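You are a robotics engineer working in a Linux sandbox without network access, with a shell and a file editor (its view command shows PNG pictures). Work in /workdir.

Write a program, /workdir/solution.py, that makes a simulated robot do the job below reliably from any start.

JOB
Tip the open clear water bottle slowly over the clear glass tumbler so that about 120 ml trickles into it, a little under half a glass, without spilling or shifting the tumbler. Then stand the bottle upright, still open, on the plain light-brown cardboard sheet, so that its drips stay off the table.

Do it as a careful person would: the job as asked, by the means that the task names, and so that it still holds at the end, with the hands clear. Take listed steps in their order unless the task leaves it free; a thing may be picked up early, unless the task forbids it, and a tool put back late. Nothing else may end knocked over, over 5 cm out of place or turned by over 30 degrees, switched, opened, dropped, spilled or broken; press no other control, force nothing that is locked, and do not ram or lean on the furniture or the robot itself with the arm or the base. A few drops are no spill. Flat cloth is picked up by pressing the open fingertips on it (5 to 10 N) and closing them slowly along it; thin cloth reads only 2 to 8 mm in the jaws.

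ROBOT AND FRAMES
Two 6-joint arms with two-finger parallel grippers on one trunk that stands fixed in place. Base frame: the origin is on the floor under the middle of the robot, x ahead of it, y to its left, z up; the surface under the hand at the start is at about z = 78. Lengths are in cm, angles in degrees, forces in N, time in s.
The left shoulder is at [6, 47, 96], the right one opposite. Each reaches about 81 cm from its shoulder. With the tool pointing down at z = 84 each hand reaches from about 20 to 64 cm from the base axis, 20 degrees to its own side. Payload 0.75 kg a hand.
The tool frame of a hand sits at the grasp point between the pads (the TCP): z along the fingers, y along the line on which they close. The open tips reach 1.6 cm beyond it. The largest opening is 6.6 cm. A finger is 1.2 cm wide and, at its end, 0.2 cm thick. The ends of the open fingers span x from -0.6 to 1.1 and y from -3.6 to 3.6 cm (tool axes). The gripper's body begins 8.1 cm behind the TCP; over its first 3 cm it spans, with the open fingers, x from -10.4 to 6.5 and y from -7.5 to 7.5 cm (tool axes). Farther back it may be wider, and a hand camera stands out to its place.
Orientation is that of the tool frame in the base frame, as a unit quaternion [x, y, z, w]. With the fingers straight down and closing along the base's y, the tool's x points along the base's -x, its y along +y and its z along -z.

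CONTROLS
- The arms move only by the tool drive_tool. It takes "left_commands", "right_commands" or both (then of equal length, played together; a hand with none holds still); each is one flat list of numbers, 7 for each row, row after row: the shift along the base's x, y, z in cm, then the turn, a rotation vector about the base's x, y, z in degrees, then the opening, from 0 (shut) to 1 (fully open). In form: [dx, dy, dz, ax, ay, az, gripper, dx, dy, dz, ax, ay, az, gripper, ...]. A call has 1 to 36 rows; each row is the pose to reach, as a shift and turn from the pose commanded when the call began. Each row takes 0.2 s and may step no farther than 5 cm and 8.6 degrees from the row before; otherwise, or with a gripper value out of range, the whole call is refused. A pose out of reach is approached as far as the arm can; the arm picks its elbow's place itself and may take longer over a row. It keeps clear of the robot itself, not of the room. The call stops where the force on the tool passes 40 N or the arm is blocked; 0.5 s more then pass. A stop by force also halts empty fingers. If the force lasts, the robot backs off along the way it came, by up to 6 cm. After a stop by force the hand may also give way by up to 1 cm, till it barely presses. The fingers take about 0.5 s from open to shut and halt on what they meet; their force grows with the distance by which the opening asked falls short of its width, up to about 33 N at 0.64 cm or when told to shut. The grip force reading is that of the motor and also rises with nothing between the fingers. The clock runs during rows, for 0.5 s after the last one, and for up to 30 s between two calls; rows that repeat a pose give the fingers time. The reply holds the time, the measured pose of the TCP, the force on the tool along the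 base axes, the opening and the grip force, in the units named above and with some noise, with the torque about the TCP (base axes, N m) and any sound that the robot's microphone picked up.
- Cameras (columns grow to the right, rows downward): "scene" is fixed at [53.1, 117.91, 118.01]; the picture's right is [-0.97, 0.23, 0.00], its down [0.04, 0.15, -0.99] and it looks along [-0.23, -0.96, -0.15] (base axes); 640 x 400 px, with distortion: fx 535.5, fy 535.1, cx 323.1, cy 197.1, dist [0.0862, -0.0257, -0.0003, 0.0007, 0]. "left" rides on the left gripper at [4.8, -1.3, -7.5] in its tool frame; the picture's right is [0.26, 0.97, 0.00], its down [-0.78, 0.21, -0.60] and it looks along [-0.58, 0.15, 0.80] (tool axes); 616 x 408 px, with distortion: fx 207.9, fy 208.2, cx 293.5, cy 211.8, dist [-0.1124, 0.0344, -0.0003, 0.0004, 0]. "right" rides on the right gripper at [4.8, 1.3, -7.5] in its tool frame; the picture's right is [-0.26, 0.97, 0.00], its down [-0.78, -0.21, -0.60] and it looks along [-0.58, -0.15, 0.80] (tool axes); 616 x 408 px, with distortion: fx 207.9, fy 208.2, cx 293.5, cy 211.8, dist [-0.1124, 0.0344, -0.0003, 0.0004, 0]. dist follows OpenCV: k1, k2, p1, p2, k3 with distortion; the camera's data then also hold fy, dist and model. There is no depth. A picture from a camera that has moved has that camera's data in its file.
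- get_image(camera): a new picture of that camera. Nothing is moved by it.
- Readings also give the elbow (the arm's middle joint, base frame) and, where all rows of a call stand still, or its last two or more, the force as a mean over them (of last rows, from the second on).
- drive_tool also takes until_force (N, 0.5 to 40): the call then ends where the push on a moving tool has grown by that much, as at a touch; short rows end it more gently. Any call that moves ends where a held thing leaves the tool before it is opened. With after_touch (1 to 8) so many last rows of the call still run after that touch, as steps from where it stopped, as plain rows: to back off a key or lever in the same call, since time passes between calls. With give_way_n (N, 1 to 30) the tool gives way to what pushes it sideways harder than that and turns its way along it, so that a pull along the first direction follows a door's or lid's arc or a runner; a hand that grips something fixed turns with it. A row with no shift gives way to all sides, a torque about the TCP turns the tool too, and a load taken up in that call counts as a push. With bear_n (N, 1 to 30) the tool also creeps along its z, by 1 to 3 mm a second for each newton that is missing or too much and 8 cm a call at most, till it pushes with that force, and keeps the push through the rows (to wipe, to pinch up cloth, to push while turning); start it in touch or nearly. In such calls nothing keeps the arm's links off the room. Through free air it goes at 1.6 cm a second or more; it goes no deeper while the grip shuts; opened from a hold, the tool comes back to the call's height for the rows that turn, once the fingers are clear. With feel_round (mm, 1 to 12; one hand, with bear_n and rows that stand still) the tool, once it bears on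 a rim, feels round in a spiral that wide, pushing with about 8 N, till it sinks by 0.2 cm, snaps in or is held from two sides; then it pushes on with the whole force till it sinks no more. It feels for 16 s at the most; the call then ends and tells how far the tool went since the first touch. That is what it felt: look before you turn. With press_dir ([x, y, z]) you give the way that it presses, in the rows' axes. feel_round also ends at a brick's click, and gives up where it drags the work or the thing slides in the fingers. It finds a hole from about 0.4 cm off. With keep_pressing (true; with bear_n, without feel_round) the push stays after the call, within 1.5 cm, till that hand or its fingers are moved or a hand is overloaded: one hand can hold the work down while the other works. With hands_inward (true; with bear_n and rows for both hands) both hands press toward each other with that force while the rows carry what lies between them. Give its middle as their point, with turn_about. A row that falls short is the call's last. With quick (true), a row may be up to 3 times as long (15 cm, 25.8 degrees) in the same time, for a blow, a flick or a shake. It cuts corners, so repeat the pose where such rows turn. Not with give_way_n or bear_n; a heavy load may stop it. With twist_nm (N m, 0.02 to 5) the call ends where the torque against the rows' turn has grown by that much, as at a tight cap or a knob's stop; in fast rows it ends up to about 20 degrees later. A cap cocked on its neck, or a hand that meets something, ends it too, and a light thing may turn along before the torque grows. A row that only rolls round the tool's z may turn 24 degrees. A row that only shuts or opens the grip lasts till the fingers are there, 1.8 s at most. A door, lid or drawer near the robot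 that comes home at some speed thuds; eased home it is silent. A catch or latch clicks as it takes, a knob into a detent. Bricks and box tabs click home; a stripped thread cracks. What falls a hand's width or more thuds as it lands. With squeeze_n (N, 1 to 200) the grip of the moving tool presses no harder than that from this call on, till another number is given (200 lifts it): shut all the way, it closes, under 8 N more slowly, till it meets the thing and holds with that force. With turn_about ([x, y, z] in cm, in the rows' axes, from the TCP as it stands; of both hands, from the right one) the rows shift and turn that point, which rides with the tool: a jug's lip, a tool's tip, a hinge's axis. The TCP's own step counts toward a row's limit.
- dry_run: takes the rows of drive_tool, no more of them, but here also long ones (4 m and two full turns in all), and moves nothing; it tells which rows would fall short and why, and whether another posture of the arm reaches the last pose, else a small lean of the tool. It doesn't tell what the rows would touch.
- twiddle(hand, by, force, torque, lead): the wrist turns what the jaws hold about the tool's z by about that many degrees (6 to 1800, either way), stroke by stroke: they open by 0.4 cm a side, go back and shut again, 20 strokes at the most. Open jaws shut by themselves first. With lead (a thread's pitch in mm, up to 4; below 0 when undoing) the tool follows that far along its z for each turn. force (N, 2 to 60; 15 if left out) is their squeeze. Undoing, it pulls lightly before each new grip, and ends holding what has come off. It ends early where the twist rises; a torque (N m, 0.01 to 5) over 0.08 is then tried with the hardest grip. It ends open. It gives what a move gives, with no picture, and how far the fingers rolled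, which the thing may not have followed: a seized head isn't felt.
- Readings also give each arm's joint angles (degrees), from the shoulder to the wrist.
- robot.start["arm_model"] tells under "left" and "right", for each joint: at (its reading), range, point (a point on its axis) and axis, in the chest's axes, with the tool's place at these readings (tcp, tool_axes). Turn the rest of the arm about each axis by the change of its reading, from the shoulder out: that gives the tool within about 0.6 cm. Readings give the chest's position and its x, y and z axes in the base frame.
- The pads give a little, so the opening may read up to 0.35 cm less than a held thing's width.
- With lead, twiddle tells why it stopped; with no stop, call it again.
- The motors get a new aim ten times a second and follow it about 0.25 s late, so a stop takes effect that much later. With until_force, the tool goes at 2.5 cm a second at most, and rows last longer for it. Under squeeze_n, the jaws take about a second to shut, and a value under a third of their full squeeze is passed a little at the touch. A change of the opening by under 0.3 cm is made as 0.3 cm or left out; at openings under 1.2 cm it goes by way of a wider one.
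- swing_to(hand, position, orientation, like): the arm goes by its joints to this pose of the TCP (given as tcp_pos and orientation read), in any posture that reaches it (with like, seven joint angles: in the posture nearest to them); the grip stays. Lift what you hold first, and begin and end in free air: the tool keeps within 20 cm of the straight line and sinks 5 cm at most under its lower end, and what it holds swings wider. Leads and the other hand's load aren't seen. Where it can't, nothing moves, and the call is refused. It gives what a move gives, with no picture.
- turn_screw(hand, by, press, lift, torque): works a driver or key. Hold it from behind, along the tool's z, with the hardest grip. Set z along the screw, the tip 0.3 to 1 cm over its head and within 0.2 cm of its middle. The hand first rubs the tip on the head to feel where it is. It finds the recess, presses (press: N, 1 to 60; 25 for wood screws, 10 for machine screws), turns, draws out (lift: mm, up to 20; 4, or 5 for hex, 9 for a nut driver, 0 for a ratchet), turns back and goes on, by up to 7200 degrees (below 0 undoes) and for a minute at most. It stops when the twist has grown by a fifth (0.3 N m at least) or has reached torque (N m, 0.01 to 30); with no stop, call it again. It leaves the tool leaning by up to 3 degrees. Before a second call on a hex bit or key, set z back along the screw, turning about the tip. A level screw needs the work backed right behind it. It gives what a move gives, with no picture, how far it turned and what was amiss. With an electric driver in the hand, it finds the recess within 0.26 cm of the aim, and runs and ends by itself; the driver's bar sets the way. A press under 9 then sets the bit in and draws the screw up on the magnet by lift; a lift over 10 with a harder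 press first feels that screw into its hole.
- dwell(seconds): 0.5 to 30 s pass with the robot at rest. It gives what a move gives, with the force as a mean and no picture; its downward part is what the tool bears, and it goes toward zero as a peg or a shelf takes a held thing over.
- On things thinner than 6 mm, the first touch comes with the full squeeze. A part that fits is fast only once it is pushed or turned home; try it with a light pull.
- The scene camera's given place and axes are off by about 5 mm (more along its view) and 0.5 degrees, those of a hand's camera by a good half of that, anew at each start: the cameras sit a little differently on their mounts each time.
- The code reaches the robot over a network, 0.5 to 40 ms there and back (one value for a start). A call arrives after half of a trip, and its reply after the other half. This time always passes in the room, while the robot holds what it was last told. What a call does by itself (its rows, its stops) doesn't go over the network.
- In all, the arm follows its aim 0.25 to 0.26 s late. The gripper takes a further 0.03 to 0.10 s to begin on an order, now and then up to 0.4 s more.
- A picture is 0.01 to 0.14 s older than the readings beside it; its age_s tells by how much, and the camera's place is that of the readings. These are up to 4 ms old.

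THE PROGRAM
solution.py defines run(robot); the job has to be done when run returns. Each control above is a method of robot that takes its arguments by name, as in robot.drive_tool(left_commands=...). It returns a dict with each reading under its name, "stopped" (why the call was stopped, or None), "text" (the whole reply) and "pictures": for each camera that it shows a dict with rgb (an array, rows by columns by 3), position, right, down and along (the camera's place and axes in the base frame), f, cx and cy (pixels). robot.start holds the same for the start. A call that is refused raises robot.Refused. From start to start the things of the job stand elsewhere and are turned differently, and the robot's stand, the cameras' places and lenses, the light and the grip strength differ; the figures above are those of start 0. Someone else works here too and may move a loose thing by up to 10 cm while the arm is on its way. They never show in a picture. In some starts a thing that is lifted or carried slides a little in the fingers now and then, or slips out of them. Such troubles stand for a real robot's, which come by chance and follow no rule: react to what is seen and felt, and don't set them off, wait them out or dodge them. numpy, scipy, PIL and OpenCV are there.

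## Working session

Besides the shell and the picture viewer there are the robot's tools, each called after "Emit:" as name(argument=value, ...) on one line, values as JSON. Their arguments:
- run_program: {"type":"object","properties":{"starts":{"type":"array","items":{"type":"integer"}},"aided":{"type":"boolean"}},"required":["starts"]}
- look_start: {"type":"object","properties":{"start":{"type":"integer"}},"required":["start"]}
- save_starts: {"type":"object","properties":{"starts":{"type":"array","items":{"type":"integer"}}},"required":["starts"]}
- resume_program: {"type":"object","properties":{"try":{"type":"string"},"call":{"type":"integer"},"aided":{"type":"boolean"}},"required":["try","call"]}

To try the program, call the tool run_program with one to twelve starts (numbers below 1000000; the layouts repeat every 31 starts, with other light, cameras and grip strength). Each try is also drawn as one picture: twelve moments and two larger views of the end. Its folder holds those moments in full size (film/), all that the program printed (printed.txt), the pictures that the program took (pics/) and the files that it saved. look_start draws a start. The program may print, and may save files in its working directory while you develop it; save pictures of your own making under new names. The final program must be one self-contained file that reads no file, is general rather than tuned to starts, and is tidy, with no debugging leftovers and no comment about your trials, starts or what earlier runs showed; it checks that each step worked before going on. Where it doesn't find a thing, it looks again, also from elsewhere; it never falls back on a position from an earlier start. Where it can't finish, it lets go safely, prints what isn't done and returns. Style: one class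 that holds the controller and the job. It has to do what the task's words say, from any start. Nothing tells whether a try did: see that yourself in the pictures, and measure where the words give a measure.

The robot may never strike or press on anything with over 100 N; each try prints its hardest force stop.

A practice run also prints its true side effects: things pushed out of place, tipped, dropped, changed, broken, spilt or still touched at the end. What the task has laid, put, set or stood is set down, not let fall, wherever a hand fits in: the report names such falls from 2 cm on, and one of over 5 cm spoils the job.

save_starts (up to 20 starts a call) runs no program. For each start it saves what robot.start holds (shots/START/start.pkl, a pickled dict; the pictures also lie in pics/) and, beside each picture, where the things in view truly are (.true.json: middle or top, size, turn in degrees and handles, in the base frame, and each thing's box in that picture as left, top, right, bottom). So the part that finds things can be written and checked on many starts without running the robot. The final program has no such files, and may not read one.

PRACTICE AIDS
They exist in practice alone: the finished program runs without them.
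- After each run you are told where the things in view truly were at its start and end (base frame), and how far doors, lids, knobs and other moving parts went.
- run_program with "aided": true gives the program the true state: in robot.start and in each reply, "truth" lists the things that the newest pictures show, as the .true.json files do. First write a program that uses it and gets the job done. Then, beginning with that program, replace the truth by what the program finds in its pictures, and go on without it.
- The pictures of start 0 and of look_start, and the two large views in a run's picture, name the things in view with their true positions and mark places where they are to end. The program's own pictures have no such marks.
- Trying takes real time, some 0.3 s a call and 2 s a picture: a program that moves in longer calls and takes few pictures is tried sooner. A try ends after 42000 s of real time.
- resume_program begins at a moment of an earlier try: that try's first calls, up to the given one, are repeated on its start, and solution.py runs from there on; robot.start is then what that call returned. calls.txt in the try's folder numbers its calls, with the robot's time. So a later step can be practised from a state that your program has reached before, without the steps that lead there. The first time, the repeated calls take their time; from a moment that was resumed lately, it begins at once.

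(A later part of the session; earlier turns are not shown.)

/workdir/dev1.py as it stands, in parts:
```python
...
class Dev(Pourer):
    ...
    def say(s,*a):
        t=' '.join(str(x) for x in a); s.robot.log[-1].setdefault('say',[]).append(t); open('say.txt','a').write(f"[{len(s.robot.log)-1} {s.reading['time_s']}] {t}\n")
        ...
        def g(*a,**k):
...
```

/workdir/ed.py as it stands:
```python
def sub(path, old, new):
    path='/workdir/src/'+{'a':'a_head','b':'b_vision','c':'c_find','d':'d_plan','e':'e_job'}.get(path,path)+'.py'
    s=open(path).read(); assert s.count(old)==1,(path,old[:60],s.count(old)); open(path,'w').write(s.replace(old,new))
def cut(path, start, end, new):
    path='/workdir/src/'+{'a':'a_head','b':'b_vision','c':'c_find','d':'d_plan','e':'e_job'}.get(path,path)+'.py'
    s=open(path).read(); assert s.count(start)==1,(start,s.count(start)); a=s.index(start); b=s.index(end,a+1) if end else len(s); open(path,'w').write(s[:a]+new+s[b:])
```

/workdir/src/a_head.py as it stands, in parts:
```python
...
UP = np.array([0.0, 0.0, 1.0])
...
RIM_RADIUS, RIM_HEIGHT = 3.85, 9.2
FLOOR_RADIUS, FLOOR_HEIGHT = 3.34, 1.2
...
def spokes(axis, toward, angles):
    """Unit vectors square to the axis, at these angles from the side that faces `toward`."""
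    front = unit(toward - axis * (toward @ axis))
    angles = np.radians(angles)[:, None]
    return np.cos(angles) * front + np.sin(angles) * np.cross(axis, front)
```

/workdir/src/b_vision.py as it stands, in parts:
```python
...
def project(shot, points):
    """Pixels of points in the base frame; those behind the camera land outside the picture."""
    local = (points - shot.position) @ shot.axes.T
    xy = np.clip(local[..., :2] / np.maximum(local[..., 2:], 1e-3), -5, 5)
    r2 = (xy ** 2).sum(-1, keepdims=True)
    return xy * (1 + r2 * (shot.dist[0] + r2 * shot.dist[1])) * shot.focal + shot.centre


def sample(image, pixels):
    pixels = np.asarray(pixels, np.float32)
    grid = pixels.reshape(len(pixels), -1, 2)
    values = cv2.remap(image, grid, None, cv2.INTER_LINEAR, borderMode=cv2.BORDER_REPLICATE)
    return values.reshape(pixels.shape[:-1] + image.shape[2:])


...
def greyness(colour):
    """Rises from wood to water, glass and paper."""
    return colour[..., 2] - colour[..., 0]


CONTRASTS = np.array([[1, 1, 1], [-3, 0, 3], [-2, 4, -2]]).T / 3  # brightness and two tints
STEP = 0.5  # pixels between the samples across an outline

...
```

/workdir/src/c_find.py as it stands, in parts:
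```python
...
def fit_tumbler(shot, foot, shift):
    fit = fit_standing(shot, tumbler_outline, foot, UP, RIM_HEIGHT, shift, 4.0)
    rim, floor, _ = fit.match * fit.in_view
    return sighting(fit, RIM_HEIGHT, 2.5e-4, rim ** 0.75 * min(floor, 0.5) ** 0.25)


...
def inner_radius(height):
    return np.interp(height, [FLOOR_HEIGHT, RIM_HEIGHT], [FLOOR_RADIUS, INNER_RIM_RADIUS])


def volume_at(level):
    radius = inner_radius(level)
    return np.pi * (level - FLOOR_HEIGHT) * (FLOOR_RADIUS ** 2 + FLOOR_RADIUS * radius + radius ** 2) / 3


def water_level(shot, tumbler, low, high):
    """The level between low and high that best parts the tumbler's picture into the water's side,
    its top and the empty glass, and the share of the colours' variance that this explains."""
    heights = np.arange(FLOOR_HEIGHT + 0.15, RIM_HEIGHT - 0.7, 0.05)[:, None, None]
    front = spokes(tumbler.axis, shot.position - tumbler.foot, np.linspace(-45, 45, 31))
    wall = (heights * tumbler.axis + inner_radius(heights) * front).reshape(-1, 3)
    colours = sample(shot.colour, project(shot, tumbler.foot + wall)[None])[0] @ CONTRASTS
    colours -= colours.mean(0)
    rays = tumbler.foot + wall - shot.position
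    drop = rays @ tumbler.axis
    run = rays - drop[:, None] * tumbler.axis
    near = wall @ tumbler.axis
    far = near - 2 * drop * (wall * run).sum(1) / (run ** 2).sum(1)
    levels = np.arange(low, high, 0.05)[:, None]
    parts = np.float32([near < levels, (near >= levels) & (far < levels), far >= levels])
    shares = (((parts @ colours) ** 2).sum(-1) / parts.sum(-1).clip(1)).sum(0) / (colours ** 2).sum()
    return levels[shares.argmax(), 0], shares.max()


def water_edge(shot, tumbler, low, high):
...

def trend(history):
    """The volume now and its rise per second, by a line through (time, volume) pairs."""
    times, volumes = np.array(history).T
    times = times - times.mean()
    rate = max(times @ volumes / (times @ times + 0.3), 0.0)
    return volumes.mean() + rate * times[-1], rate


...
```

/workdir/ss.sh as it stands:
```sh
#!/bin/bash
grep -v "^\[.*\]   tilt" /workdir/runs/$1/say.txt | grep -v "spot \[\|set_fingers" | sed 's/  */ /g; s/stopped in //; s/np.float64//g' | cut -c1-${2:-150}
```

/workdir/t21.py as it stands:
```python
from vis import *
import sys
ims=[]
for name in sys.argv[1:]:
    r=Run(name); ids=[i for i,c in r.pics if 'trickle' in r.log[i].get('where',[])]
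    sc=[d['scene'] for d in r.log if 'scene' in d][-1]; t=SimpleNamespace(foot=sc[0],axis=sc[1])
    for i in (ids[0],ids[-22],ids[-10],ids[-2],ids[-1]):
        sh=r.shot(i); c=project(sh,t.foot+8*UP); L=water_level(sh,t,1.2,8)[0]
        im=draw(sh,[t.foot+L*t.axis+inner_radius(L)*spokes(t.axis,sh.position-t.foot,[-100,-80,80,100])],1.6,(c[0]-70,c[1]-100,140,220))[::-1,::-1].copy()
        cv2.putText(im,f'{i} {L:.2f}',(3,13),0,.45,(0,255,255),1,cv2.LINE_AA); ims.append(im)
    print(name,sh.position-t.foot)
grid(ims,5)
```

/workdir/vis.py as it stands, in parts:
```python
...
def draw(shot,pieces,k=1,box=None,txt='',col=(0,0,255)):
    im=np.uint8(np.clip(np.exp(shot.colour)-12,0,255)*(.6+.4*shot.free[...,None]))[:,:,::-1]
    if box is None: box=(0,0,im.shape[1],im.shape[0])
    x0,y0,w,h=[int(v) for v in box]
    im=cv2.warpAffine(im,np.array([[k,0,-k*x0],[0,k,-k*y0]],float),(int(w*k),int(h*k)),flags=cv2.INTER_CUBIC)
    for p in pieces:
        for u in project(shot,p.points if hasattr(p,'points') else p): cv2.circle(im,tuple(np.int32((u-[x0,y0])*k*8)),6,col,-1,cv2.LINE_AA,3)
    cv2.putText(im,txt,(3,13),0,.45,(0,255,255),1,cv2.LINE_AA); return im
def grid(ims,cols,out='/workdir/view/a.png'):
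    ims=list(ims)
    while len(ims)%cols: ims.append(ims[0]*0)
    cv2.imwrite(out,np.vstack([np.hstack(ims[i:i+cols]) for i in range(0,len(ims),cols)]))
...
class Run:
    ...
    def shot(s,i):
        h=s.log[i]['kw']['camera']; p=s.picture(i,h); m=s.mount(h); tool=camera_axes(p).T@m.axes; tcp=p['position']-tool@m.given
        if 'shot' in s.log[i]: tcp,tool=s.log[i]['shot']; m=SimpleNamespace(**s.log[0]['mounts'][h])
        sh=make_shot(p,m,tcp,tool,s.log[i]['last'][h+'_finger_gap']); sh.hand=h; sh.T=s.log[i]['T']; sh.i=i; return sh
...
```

View /workdir/runs/017_start9/film.png

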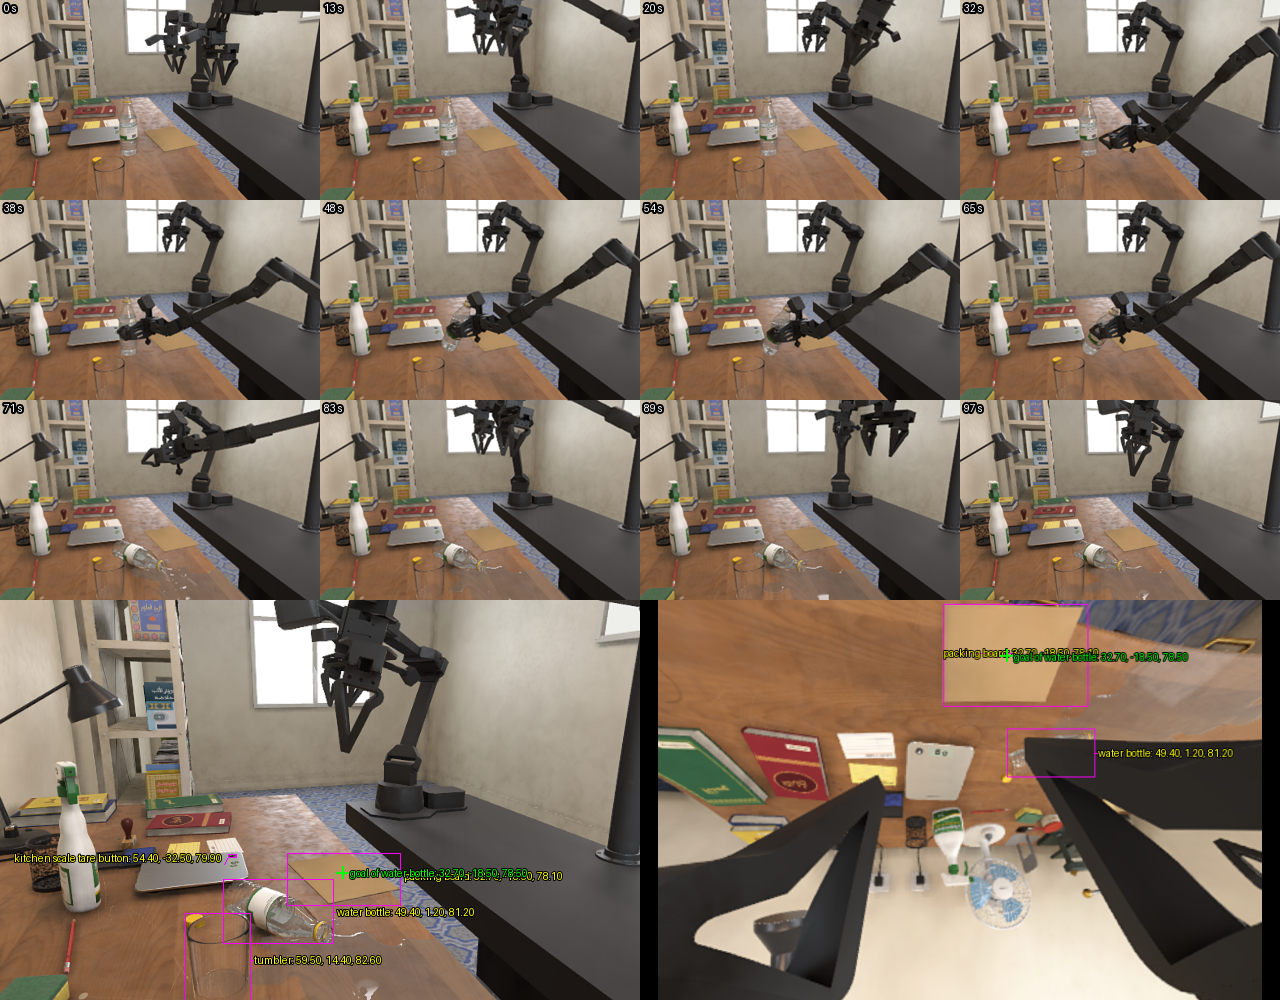

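```bash
cd /workdir && cat > tr.sh <<'E'
#!/bin/bash
grep "   tilt" /workdir/runs/$1/say.txt | tail -${2:-30} | python3 -c "
import sys,re
for l in sys.stdin:
    m=re.search(r'^\[(\d+).*tilt (\S+) \((\w+)\) wet (\S+) level (\S+) (\w)\w+ free \[(.*?)\] edge \[(.*?)\].*rate (\S+) lip \[(.*?)\]',l); g=m.groups()
    print(g[0],g[1],'w'+g[3],'L'+g[4]+g[5],'f'+'/'.join(g[6].split()),'r'+g[8],end=' | ')
print('lip',g[9])"
E
chmod +x tr.sh; ./tr.sh 017_start1 36; python3 t21.py 017_start1 017_start5; ./ss.sh 017_start5 | grep -v "measure_grip -> True" | sed -n 4,40p | cut -c1-60 | tr '\n' ';'
```

```text
79 60.0 w0.000 L1.20F f6.7/0.32 r0.0 | 81 61.2 w-0.000 L1.20F f6.75/0.34 r0.0 | 83 62.7 w-0.000 L1.20F f6.7/0.33 r0.0 | 85 64.1 w0.001 L1.20F f6.7/0.33 r0.0 | 87 65.9 w0.000 L1.20F f6.65/0.34 r0.0 | 89 66.7 w0.002 L1.20F f6.7/0.32 r0.0 | 91 68.5 w0.002 L1.20F f6.65/0.31 r0.0 | 93 69.7 w0.001 L1.20F f6.65/0.3 r0.0 | 95 71.2 w0.001 L1.20F f6.65/0.31 r0.0 | 97 72.6 w0.003 L1.20F f6.65/0.32 r0.0 | 99 73.3 w0.002 L1.20F f6.65/0.32 r0.0 | 101 73.9 w0.002 L1.20F f6.65/0.31 r0.0 | 103 74.4 w0.000 L1.20F f6.6/0.31 r0.0 | 105 74.8 w0.001 L1.20F f6.65/0.31 r0.0 | 138 59.7 w0.000 L1.20F f6.8/0.35 r0.0 | 140 61.2 w0.001 L1.20F f6.75/0.34 r0.0 | 142 62.5 w0.001 L1.20F f6.75/0.33 r0.0 | 144 63.9 w0.001 L1.20F f6.75/0.34 r0.0 | 146 65.6 w0.002 L1.20F f6.75/0.34 r0.0 | 148 66.9 w0.000 L1.20F f6.75/0.32 r0.0 | 150 68.2 w0.001 L1.20F f6.8/0.31 r0.0 | 152 69.8 w0.001 L1.20F f6.75/0.33 r0.0 | 154 71.0 w0.002 L1.20F f6.75/0.31 r0.0 | 156 72.6 w0.003 L1.20F f6.75/0.33 r0.0 | 158 73.2 w0.000 L1.20F f6.7/0.32 r0.0 | 160 73.6 w0.002 L1.20F f6.8/0.32 r0.0 | 162 74.1 w0.001 L1.20F f6.8/0.3 r0.0 | 164 74.7 w-0.001 L1.20F f6.75/0.29 r0.0 | 166 75.3 w0.009 L1.20F f6.75/0.3 r0.0 | 168 75.8 w0.017 L1.20F f6.8/0.3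 r0.0 | 170 76.4 w0.043 L2.70T f6.75/0.27 r12.8 | 172 76.4 w0.111 L3.75T f3.75/0.29 r28.9 | 174 76.4 w0.096 L3.95T f3.8/0.23 r36.0 | lip 0.9  0.44 4.3 
017_start1 [-12.73 -18.13  15.76]
017_start5 [-10.83 -21.85  17.  ]
[38 41.9] close_in -> ok left TRUE [56.5, -1.4, 88.6] 0;[44 48.2] lift RAISED Setback ;[44 48.2] take_bottle RAISED Setback ;[67 74.5] back_off -> None left;[67 74.5] set_down -> None left;[67 74.5] put_away -> None left;[71 78.3] SHORT {'left': (15.1)} ['move', 'rise'];[77 84.6] SHORT {'left': (23.8)} ['move', 'go_over'];[81 87.6] SHORT {'left': (23.4), 'right': (10.6)} ['move', ';[87 91.1] SHORT {'left': (12.9), 'right': (4.6)} ['move', 's;[89 91.1] survey -> None left b[ 1.27 -2.5 ] t[-0.44 -0.63] ;[89 91.1] choose_hand -> None left;[98 105.5] reach_for_bottle -> -43.36652402364803 left;[109 112.8] close_in -> ok left TRUE [56.7, 0.5, 88.6] 0;[117 119.6] lift -> None left gap 5.37 grip [ 0.11 0.24 -0.6;[117 119.6] take_bottle -> None left gap 5.37 grip [ 0.11 0.;[121 124.6] glimpse ['tumbler'] -> False left gap 5.37 grip ;[143 141.7] carry -> True left gap 5.34 grip [ 0.14 0.23 -0.;[152 151.4] come_alongside -> ok left gap 5.34 grip [ 0.14 0;[162 160.9] aim -> True left gap 5.37 grip [ 0.14 0.08 -0.66;[273 209.3] trickle -> True left gap 5.37 grip [ 0.14 0.08 -;[279 216.2] pour -> None left gap 5.34 grip [ 0.15 0.12 -0.6;[283 222.8] glimpse ['sheet'] -> True left gap 5.34 grip [ 0;[318 247.7] carry -> True left gap 5.34 grip [ 0.13 0.24 -0.;[320 249.3] glimpse ['sheet'] -> True left gap 5.34 grip [ 0;[320 249.3] locate ['sheet'] -> None left gap 5.34 grip [ 0.;[338 268.5] back_off -> None left;[338 268.5] set_down -> None left;[338 268.5] stand_bottle -> None left TRUE [33.3, -12.7, 88.;[341 270.0] glimpse ['bottle'] -> True left;[341 270.0] locate ['bottle']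 -> None left;[341 270.0] stands_on_sheet -> True left;[341 270.0] put_away -> None left;[346 276.5] SHORT {'left': (3.1)} ['move', 'rise'];[346 276.5] withdraw -> None left;
```

View /workdir/view/a.png

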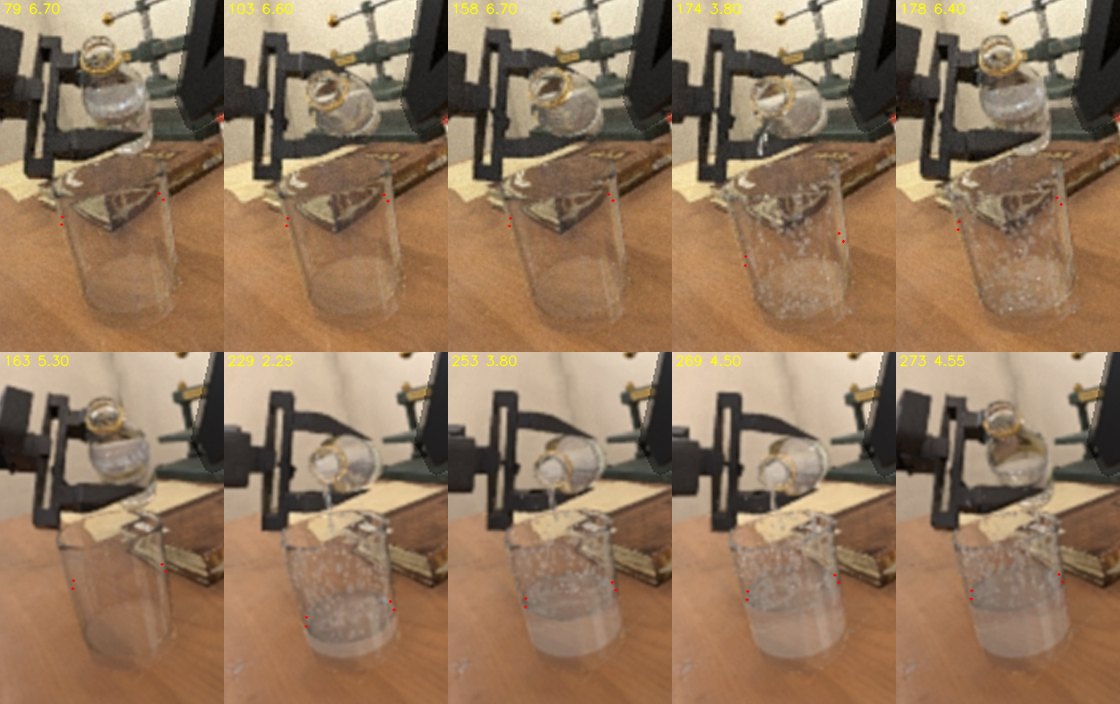

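```bash
cd /workdir && cat > t26.py <<'E'
from vis import *
import sys
def frames(name):
    r=Run(name); out=[]; sc=None
    for i,d in enumerate(r.log):
        if 'scene' in d: sc=SimpleNamespace(foot=d['scene'][0],axis=d['scene'][1])
        if d['call']=='get_image' and 'trickle' in d.get('where',[]): out.append((i,sc))
    return r,out
H=np.arange(0.0,8.0,0.05)
def wall(sh,t,span=45):
    front=spokes(t.axis,sh.position-t.foot,np.linspace(-span,span,31))
    return sample(sh.colour,project(sh,t.foot+H[:,None,None]*t.axis+inner_radius(H)[:,None,None]*front))
if __name__=='__main__':
    ims=[];ims2=[];ims3=[]; store={}
    for name in sys.argv[1:]:
        r,fr=frames(name); W=np.array([wall(r.shot(i),t) for i,t in fr[-42:]])
        m=np.median(W,2); m=m-np.median(m[0,30:90],0)
        f=lambda a: cv2.resize(a.transpose(1,0,2)[::-1],(160,240),interpolation=0)
        ims.append(f(np.uint8(np.clip(100+m[...,::-1]*330,0,255))))
        cm=lambda v,k,o: f(cv2.applyColorMap(np.uint8(np.clip(o+v*k,0,255)),cv2.COLORMAP_TURBO))
        ims2.append(cm(m[...,0],600,128)); ims3.append(cm(m[...,2]-m[...,0],450,30))
        print(name,'side',np.median(m[-1,35:70],0),'top',np.median(m[-1,100:115],0))
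    grid(ims+ims2+ims3,len(ims))
E
python3 t26.py 008_start15 013_start3 013_start4 017_start0 017_start1 017_start2 017_start5
```

```text
008_start15 side [0.1  0.19 0.29] top [-0.05  0.07  0.18]
013_start3 side [0.1  0.21 0.32] top [0.03 0.15 0.27]
013_start4 side [0.1  0.19 0.27] top [0.04 0.16 0.27]
017_start0 side [0.19 0.28 0.37] top [0.12 0.24 0.35]
017_start1 side [0.01 0.07 0.13] top [-0.01 -0.02 -0.01]
017_start2 side [0.12 0.26 0.39] top [0.   0.13 0.21]
017_start5 side [-0.    0.09  0.19] top [-0.11  0.03  0.16]
```

View /workdir/view/a.png

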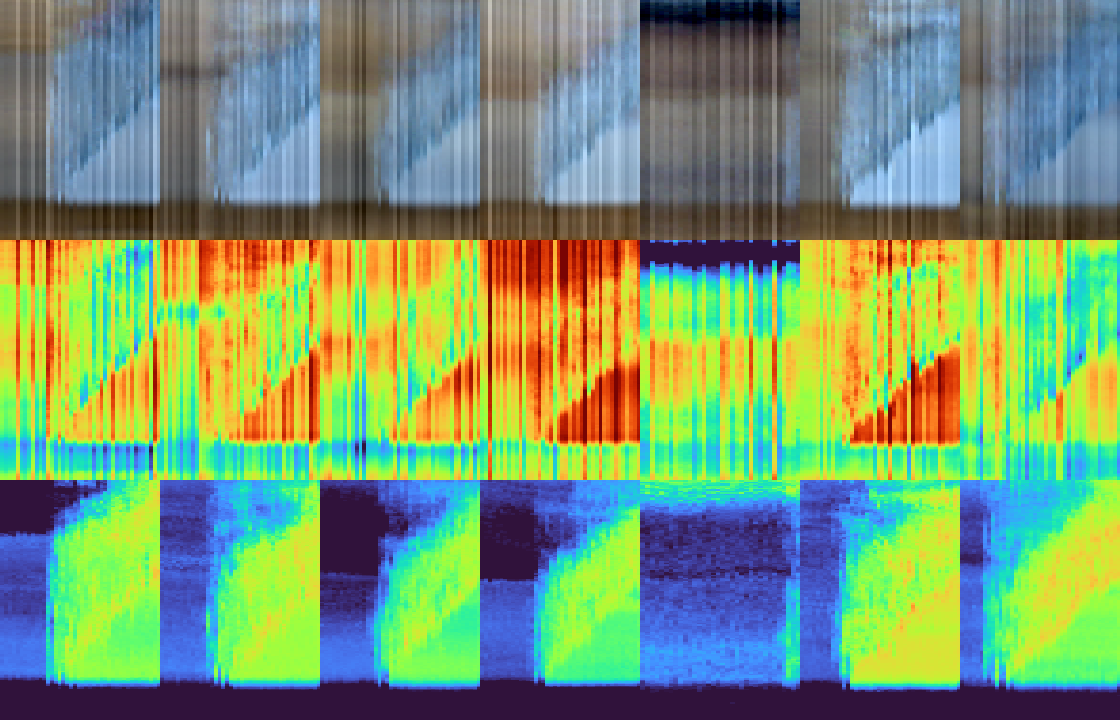

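```bash
cd /workdir && cat > e3.py <<'E'
from ed import *
cut('c','def water_level(','def trend(','''def water_level(shot, tumbler, low, high):
    """The height between low and high at which the water's top meets the near wall, and how clearly.

    Below that line the water is paler than above it, and on both sides it is greyer than the dry base.
    """
    heights = np.arange(0.0, 7.2, 0.05)
    front = spokes(tumbler.axis, shot.position - tumbler.foot, np.linspace(-45, 45, 31))
    wall = heights[:, None, None] * tumbler.axis + inner_radius(heights)[:, None, None] * front
    colours = np.sort(sample(shot.colour, project(shot, tumbler.foot + wall)), axis=1)[:, 5:-5].mean(1)
    levels = np.arange(max(low, FLOOR_HEIGHT + 0.3), min(high, 6.2), 0.05)
    rises = heights - levels[:, None]
    nearness = np.exp(-np.abs(rises) / 0.6) * (np.abs(rises) < 1.0) * (heights > FLOOR_HEIGHT + 0.1)
    below, above = (part @ colours / part.sum(1, keepdims=True) for part in (nearness * (rises < 0), nearness * (rises > 0)))
    wet = np.minimum(greyness(below), greyness(above)) - greyness(colours[4:18].mean(0))
    clarity = (below - above)[:, 0] * np.clip((wet - 0.15) / 0.1, 0, 1)
    return levels[clarity.argmax()], clarity.max()


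''')
cut('b','CONTRASTS = ','STEP = 0.5','')
E
python3 e3.py; cat > t27.py <<'E'
from t26 import *
for name in sys.argv[1:]:
    r,fr=frames(name); o=[]
    for i,t in fr[-36:]:
        L,c=water_level(r.shot(i),t,1.2,7); o.append('%.2f/%d'%(L,c*100) if c>0.005 else '-')
    print(name,' '.join(o))
E
python3 t27.py 008_start15 013_start3 013_start4 017_start0 017_start1 017_start2 017_start3 017_start5
```

```text
008_start15 - - - - - - - 4.80/1 4.75/2 1.60/2 4.85/0 5.10/2 2.00/5 2.30/5 2.60/4 2.30/13 2.45/12 2.70/8 2.85/5 2.90/8 3.30/9 3.10/8 3.85/6 3.55/9 3.50/8 3.70/11 3.75/15 3.90/7 4.10/6 4.10/12 4.20/7 4.60/6 4.10/3 4.65/8 4.75/8 5.05/8
013_start3 - - - - - - 3.50/0 - 1.65/4 4.45/1 4.80/1 4.75/2 4.70/1 2.20/3 1.65/3 2.00/7 2.25/7 2.25/6 2.25/12 2.45/9 2.55/9 3.00/3 3.45/10 2.95/10 3.15/8 3.40/6 3.20/8 3.45/11 3.70/8 3.75/9 3.95/9 3.80/6 4.10/12 4.20/12 4.25/8 4.40/10
013_start4 - - - - - - - - - 1.60/1 - - 1.70/3 1.70/3 1.85/5 1.95/6 2.30/8 2.25/9 2.60/6 2.60/11 2.70/7 2.65/10 3.15/8 3.05/10 3.00/7 3.10/7 3.50/11 3.55/10 3.75/12 3.70/13 3.90/11 4.00/11 4.10/8 4.10/8 4.05/7 4.40/8
017_start0 - - - - - - - - - - - 1.80/1 1.70/5 2.05/4 2.10/7 2.15/9 2.20/8 2.40/9 2.60/8 2.55/8 2.65/8 3.00/8 2.75/11 2.95/8 3.40/9 3.40/10 3.50/9 3.65/8 3.60/8 3.75/7 3.75/6 3.85/8 3.80/7 3.90/8 3.80/7 3.90/7
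017_start1 - - - - - - - - - - - - - - - - - - - - - - - - - - - - - - - - - -
017_start2 - - - - - 3.50/1 5.00/2 1.50/2 1.80/7 1.90/8 1.90/8 2.10/9 2.20/11 2.10/9 2.40/12 2.30/12 2.20/14 2.45/14 2.90/12 3.05/9 3.05/13 3.25/9 3.30/13 3.90/10 3.85/12 3.45/16 3.70/14 3.75/12 3.80/16 4.15/11 4.10/14 4.10/13 4.20/12 4.40/8 4.45/10 4.45/13
017_start3 - 5.00/0 4.25/0 4.35/2 1.60/2 1.70/6 1.70/5 1.80/7 1.80/6 2.20/6 2.35/6 2.25/9 2.30/11 2.35/10 2.45/8 2.65/10 2.55/12 2.65/6 3.05/10 3.25/10 3.50/9 4.00/6 3.60/8 3.90/10 3.85/11 4.25/9 3.95/13 4.10/10 4.25/9 4.25/8 4.60/6 4.55/6 4.25/5 4.20/5 4.20/5 4.55/9
017_start5 - - 4.40/0 1.50/0 4.55/1 4.70/0 1.50/3 4.40/0 2.15/2 2.15/2 1.85/4 2.35/4 2.25/6 2.35/6 2.20/10 2.60/6 2.70/8 2.60/9 2.65/10 2.90/8 3.00/9 3.05/9 3.25/11 3.40/10 3.65/11 3.75/12 3.85/10 3.85/6 3.95/6 3.85/4 4.10/10 4.15/8 4.15/6 4.15/5 4.25/6 4.55/7
```

```bash
cd /workdir && cat > t28.py <<'E'
from t26 import *
ims=[]
for name in sys.argv[1:]:
    r,fr=frames(name); i,t=fr[-1]; sh=r.shot(i); L,c=water_level(sh,t,1.2,7); W=wall(sh,t,70)
    p=project(sh,t.foot+4.5*UP); k=2.4*np.linalg.norm(sh.position-t.foot)/25; w=int(100*2.4/k)
    im=draw(sh,[t.foot+h*t.axis+inner_radius(h)*spokes(t.axis,sh.position-t.foot,[-75,75]) for h in (1.2,L)],k,(p[0]-w/2,p[1]-w*.65,w,w*1.3))[::-1,::-1]
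    im=cv2.resize(im,(220,286)); im=np.uint8(np.clip((im-im.mean())*1.8+128,0,255)); cv2.putText(im,f'{name[4:]} {L:.2f} {volume_at(L):.0f}ml',(3,13),0,.45,(0,255,255),1,cv2.LINE_AA); ims.append(im)
    print(name,(sh.position-t.foot).round(),end=' ')
grid(ims,min(5,len(ims)))
E
python3 t28.py 017_start0 017_start2 017_start3 017_start5 013_start4
```

```text
017_start0 [-16. -17.  16.] 017_start2 [-14.  15.  16.] 017_start3 [-20.   5.  16.] 017_start5 [-11. -22.  17.] 013_start4 [-16. -10.  15.] 
```

View /workdir/view/a.png

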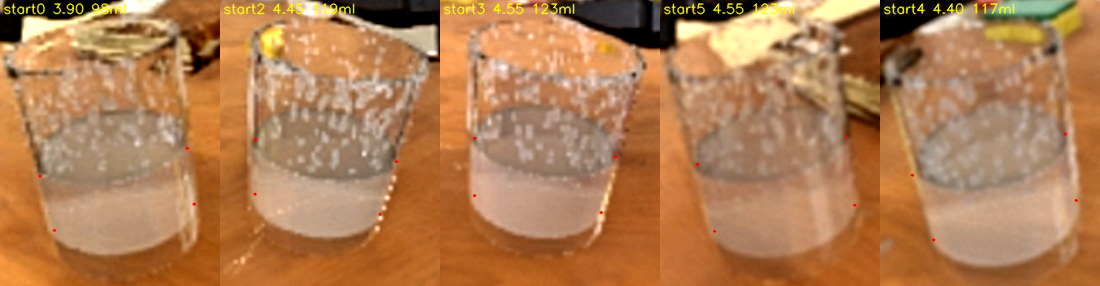

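```bash
cd /workdir && sed -i 's/\[-75,75\]) for h in (1.2,L)\]/np.arange(-90,91,15)) for h in (1.2,L,9.2)]/' t28.py && python3 t28.py 017_start0 017_start2 017_start3 017_start5 013_start4; python3 - <<'E'
import sys; sys.argv=['x']
from t26 import *
r,fr=frames('017_start0')
for i,t in (fr[0],fr[-10],fr[-1]):
    sh=r.shot(i); f=fit_tumbler(sh,t.foot,1.5); print(i,t.foot,t.axis,f.foot,f.axis,f.match,sh.position)
E
```

```text
017_start0 [-16. -17.  16.] 017_start2 [-14.  15.  16.] 017_start3 [-20.   5.  16.] 017_start5 [-11. -22.  17.] 013_start4 [-16. -10.  15.] 72 [35.38 25.99 77.91] [ 0.   -0.01  1.  ] [35.45 25.94 77.93] [-0.01 -0.01  1.  ] [0.25 0.49 0.55] [19.7   8.92 93.9 ]
146 [35.38 25.99 77.91] [ 0.   -0.01  1.  ] [35.24 25.77 78.16] [-0.02 -0.03  1.  ] [0.21 0.51 0.55] [19.72  8.9  93.61]
166 [35.38 25.99 77.91] [ 0.   -0.01  1.  ] [34.21 24.58 79.3 ] [-0.02  0.05  1.  ] [0.21 0.49 0.57] [19.75  8.89 93.53]
```

View /workdir/view/a.png

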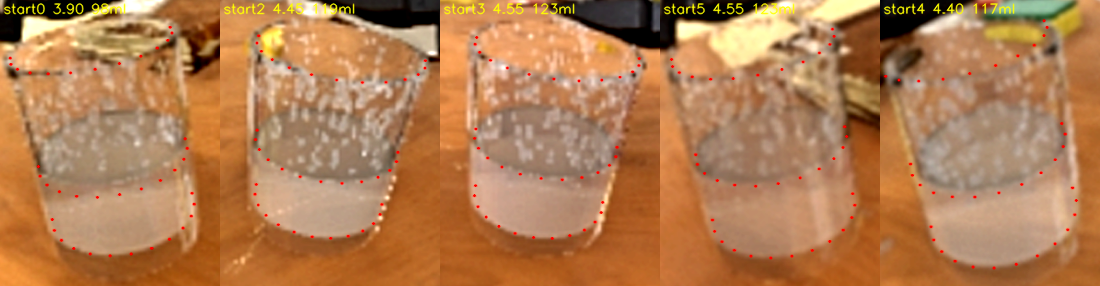

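```bash
cd /workdir && cat > e4.py <<'E'
from ed import *
cut('c','def water_level(','def trend(','''def wall_view(shot, tumbler):
    """Colours on a grid over the tumbler's near wall, cleared of drops, with the heights at which
    each line of sight enters the glass and leaves it."""
    heights = np.arange(FLOOR_HEIGHT + 0.15, RIM_HEIGHT - 0.7, 0.05)[:, None, None]
    front = spokes(tumbler.axis, shot.position - tumbler.foot, np.linspace(-50, 50, 41))
    wall = heights * tumbler.axis + inner_radius(heights) * front
    colours = cv2.morphologyEx(sample(shot.colour, project(shot, tumbler.foot + wall)), cv2.MORPH_OPEN, np.ones((7, 3)))
    rays = tumbler.foot + wall - shot.position
    drop, near = rays @ tumbler.axis, wall @ tumbler.axis
    run = rays - drop[..., None] * tumbler.axis
    far = near - 2 * drop * (wall * run).sum(-1) / (run ** 2).sum(-1)
    return SimpleNamespace(colours=colours.reshape(-1, 3) @ CONTRASTS, near=near.ravel(), far=far.ravel())


def water_level(view, earlier, levels):
    """Which of these levels best explains how the view has changed since an earlier one, at levels[0].

    A level parts the view into the water's side, its top and the empty glass; each part veils the
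    earlier colours in its own way. Also gives the share of the change that the level explains.
    """
    def parts(level):
        return (view.near >= level).astype(int) + (view.far >= level)

    def misfit(level):
        labels = np.unique(3 * parts(levels[0]) + parts(level), return_inverse=True)[1]
        members = np.eye(labels.max() + 1)[labels]
        old, new = (c - (members.T @ c / members.sum(0)[:, None])[labels] for c in (earlier.colours, view.colours))
        shine = ((old * new).sum(1) @ members) / ((old ** 2).sum(1) @ members + 1e-6)
        return ((new - shine[labels, None] * old) ** 2).sum()

    misfits = np.array([misfit(level) for level in levels])
    return levels[misfits.argmin()], 1 - misfits.min() / (misfits[0] + 1e-6)


''')
sub('b','STEP = 0.5  # pixels','CONTRASTS = np.array([[1, 1, 1], [-3, 0, 3], [-2, 4, -2]]).T / 3  # brightness and two tints\nSTEP = 0.5  # pixels')
E
python3 e4.py; cat > t27.py <<'E'
from t26 import *
import time
for name in sys.argv[1:]:
    r,fr=frames(name); o=[]; fr=[f for f in fr if f[1] is fr[-1][1]]; ref=wall_view(r.shot(fr[0][0]),fr[0][1])
    for i,t in fr[-34:]:
        sh=r.shot(i); t0=time.time(); L,c=water_level(wall_view(sh,t),ref,np.arange(1.2,6.5,.05)); o.append('%.2f/%d'%(L,c*100)); t0=time.time()-t0
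    print(name[4:],' '.join(o))
print(t0)
E
python3 t27.py 008_start15 013_start3 013_start4 017_start0 017_start1 017_start2 017_start3 017_start5
```

```text
start15 5.05/8 5.70/8 5.15/9 4.95/7 4.00/9 3.90/11 1.70/5 1.65/9 1.75/8 1.95/21 2.10/32 2.10/38 2.15/29 2.35/38 2.40/39 2.40/36 2.80/47 2.85/46 2.95/46 3.00/48 3.30/36 3.40/46 3.30/42 3.60/46 3.60/55 3.80/47 3.95/46 4.05/48 4.10/43 4.15/36 4.45/28 4.60/42 4.80/36 4.90/36
start3 5.20/11 5.20/10 5.15/12 4.45/11 3.90/12 5.00/4 1.80/9 4.80/11 5.35/8 1.50/7 4.90/6 2.20/19 1.85/19 2.00/31 2.25/39 2.20/40 2.25/43 2.40/47 2.65/54 2.80/47 2.80/50 2.95/50 2.95/53 2.95/54 3.15/48 3.35/59 3.55/58 3.65/46 3.80/56 4.05/42 4.10/51 4.30/44 4.45/42 4.30/56
start4 3.05/12 6.25/12 6.25/13 6.25/10 6.25/8 3.35/5 3.60/12 2.90/3 1.75/9 1.65/13 3.05/10 1.70/21 1.85/35 1.80/43 2.15/37 2.20/51 2.35/42 2.40/55 2.40/55 2.55/60 2.70/57 2.80/49 2.90/54 3.00/49 3.20/55 3.40/60 3.55/56 3.70/57 3.75/57 3.75/54 4.00/53 4.20/55 4.30/53 4.40/62
start0 6.00/9 6.00/12 5.30/9 5.90/9 5.95/5 5.95/3 3.85/3 2.15/3 3.60/9 4.20/19 1.80/44 1.80/39 2.15/47 2.25/53 2.45/58 2.45/64 2.35/62 2.60/60 2.70/61 2.80/61 2.90/56 3.15/62 3.40/61 3.40/65 3.50/61 3.55/60 3.85/60 3.90/63 3.95/59 4.25/55 4.25/55 4.25/62 4.45/59 4.30/66
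start1 1.20/99 6.45/1 6.45/1 5.20/1 6.45/3 6.30/5 3.85/3 6.45/4 4.00/4 6.45/3 6.45/7 6.45/3 6.40/5 6.30/7 6.45/8 6.30/6 4.10/4 3.25/7 4.75/3 1.75/3
start2 2.60/4 4.00/5 4.55/7 3.50/15 2.20/7 1.90/7 1.85/18 1.95/29 1.90/28 2.05/30 2.15/45 2.15/29 2.35/33 2.25/42 2.30/38 2.50/48 2.75/40 2.95/44 2.95/38 3.00/38 3.15/44 3.80/30 3.80/42 3.45/47 3.70/41 3.75/40 3.90/46 4.10/40 4.10/39 4.20/40 4.20/43 4.40/38 4.50/38 4.50/45
start3 4.70/6 3.10/4 4.25/7 1.70/16 1.70/23 1.90/34 1.90/41 2.05/39 2.15/49 2.15/54 2.30/54 2.35/45 2.55/57 2.60/60 2.70/52 2.85/49 3.10/57 3.25/60 3.35/57 3.50/51 3.70/50 3.80/56 3.90/59 3.95/56 4.00/57 4.15/56 4.20/51 4.25/53 4.30/46 4.25/54 4.40/48 4.40/43 4.40/48 4.40/53
start5 3.65/8 4.15/10 1.75/8 1.90/12 3.10/8 4.35/8 2.35/13 1.75/22 1.90/34 2.10/30 2.25/45 2.20/44 2.25/52 2.65/50 2.70/54 2.65/56 2.70/51 2.75/54 2.90/56 3.05/55 3.30/59 3.50/58 3.65/63 3.75/56 3.85/61 4.10/51 4.05/46 4.10/35 4.10/38 4.20/46 4.25/43 4.35/39 4.50/35 4.50/41
0.07361531257629395
```

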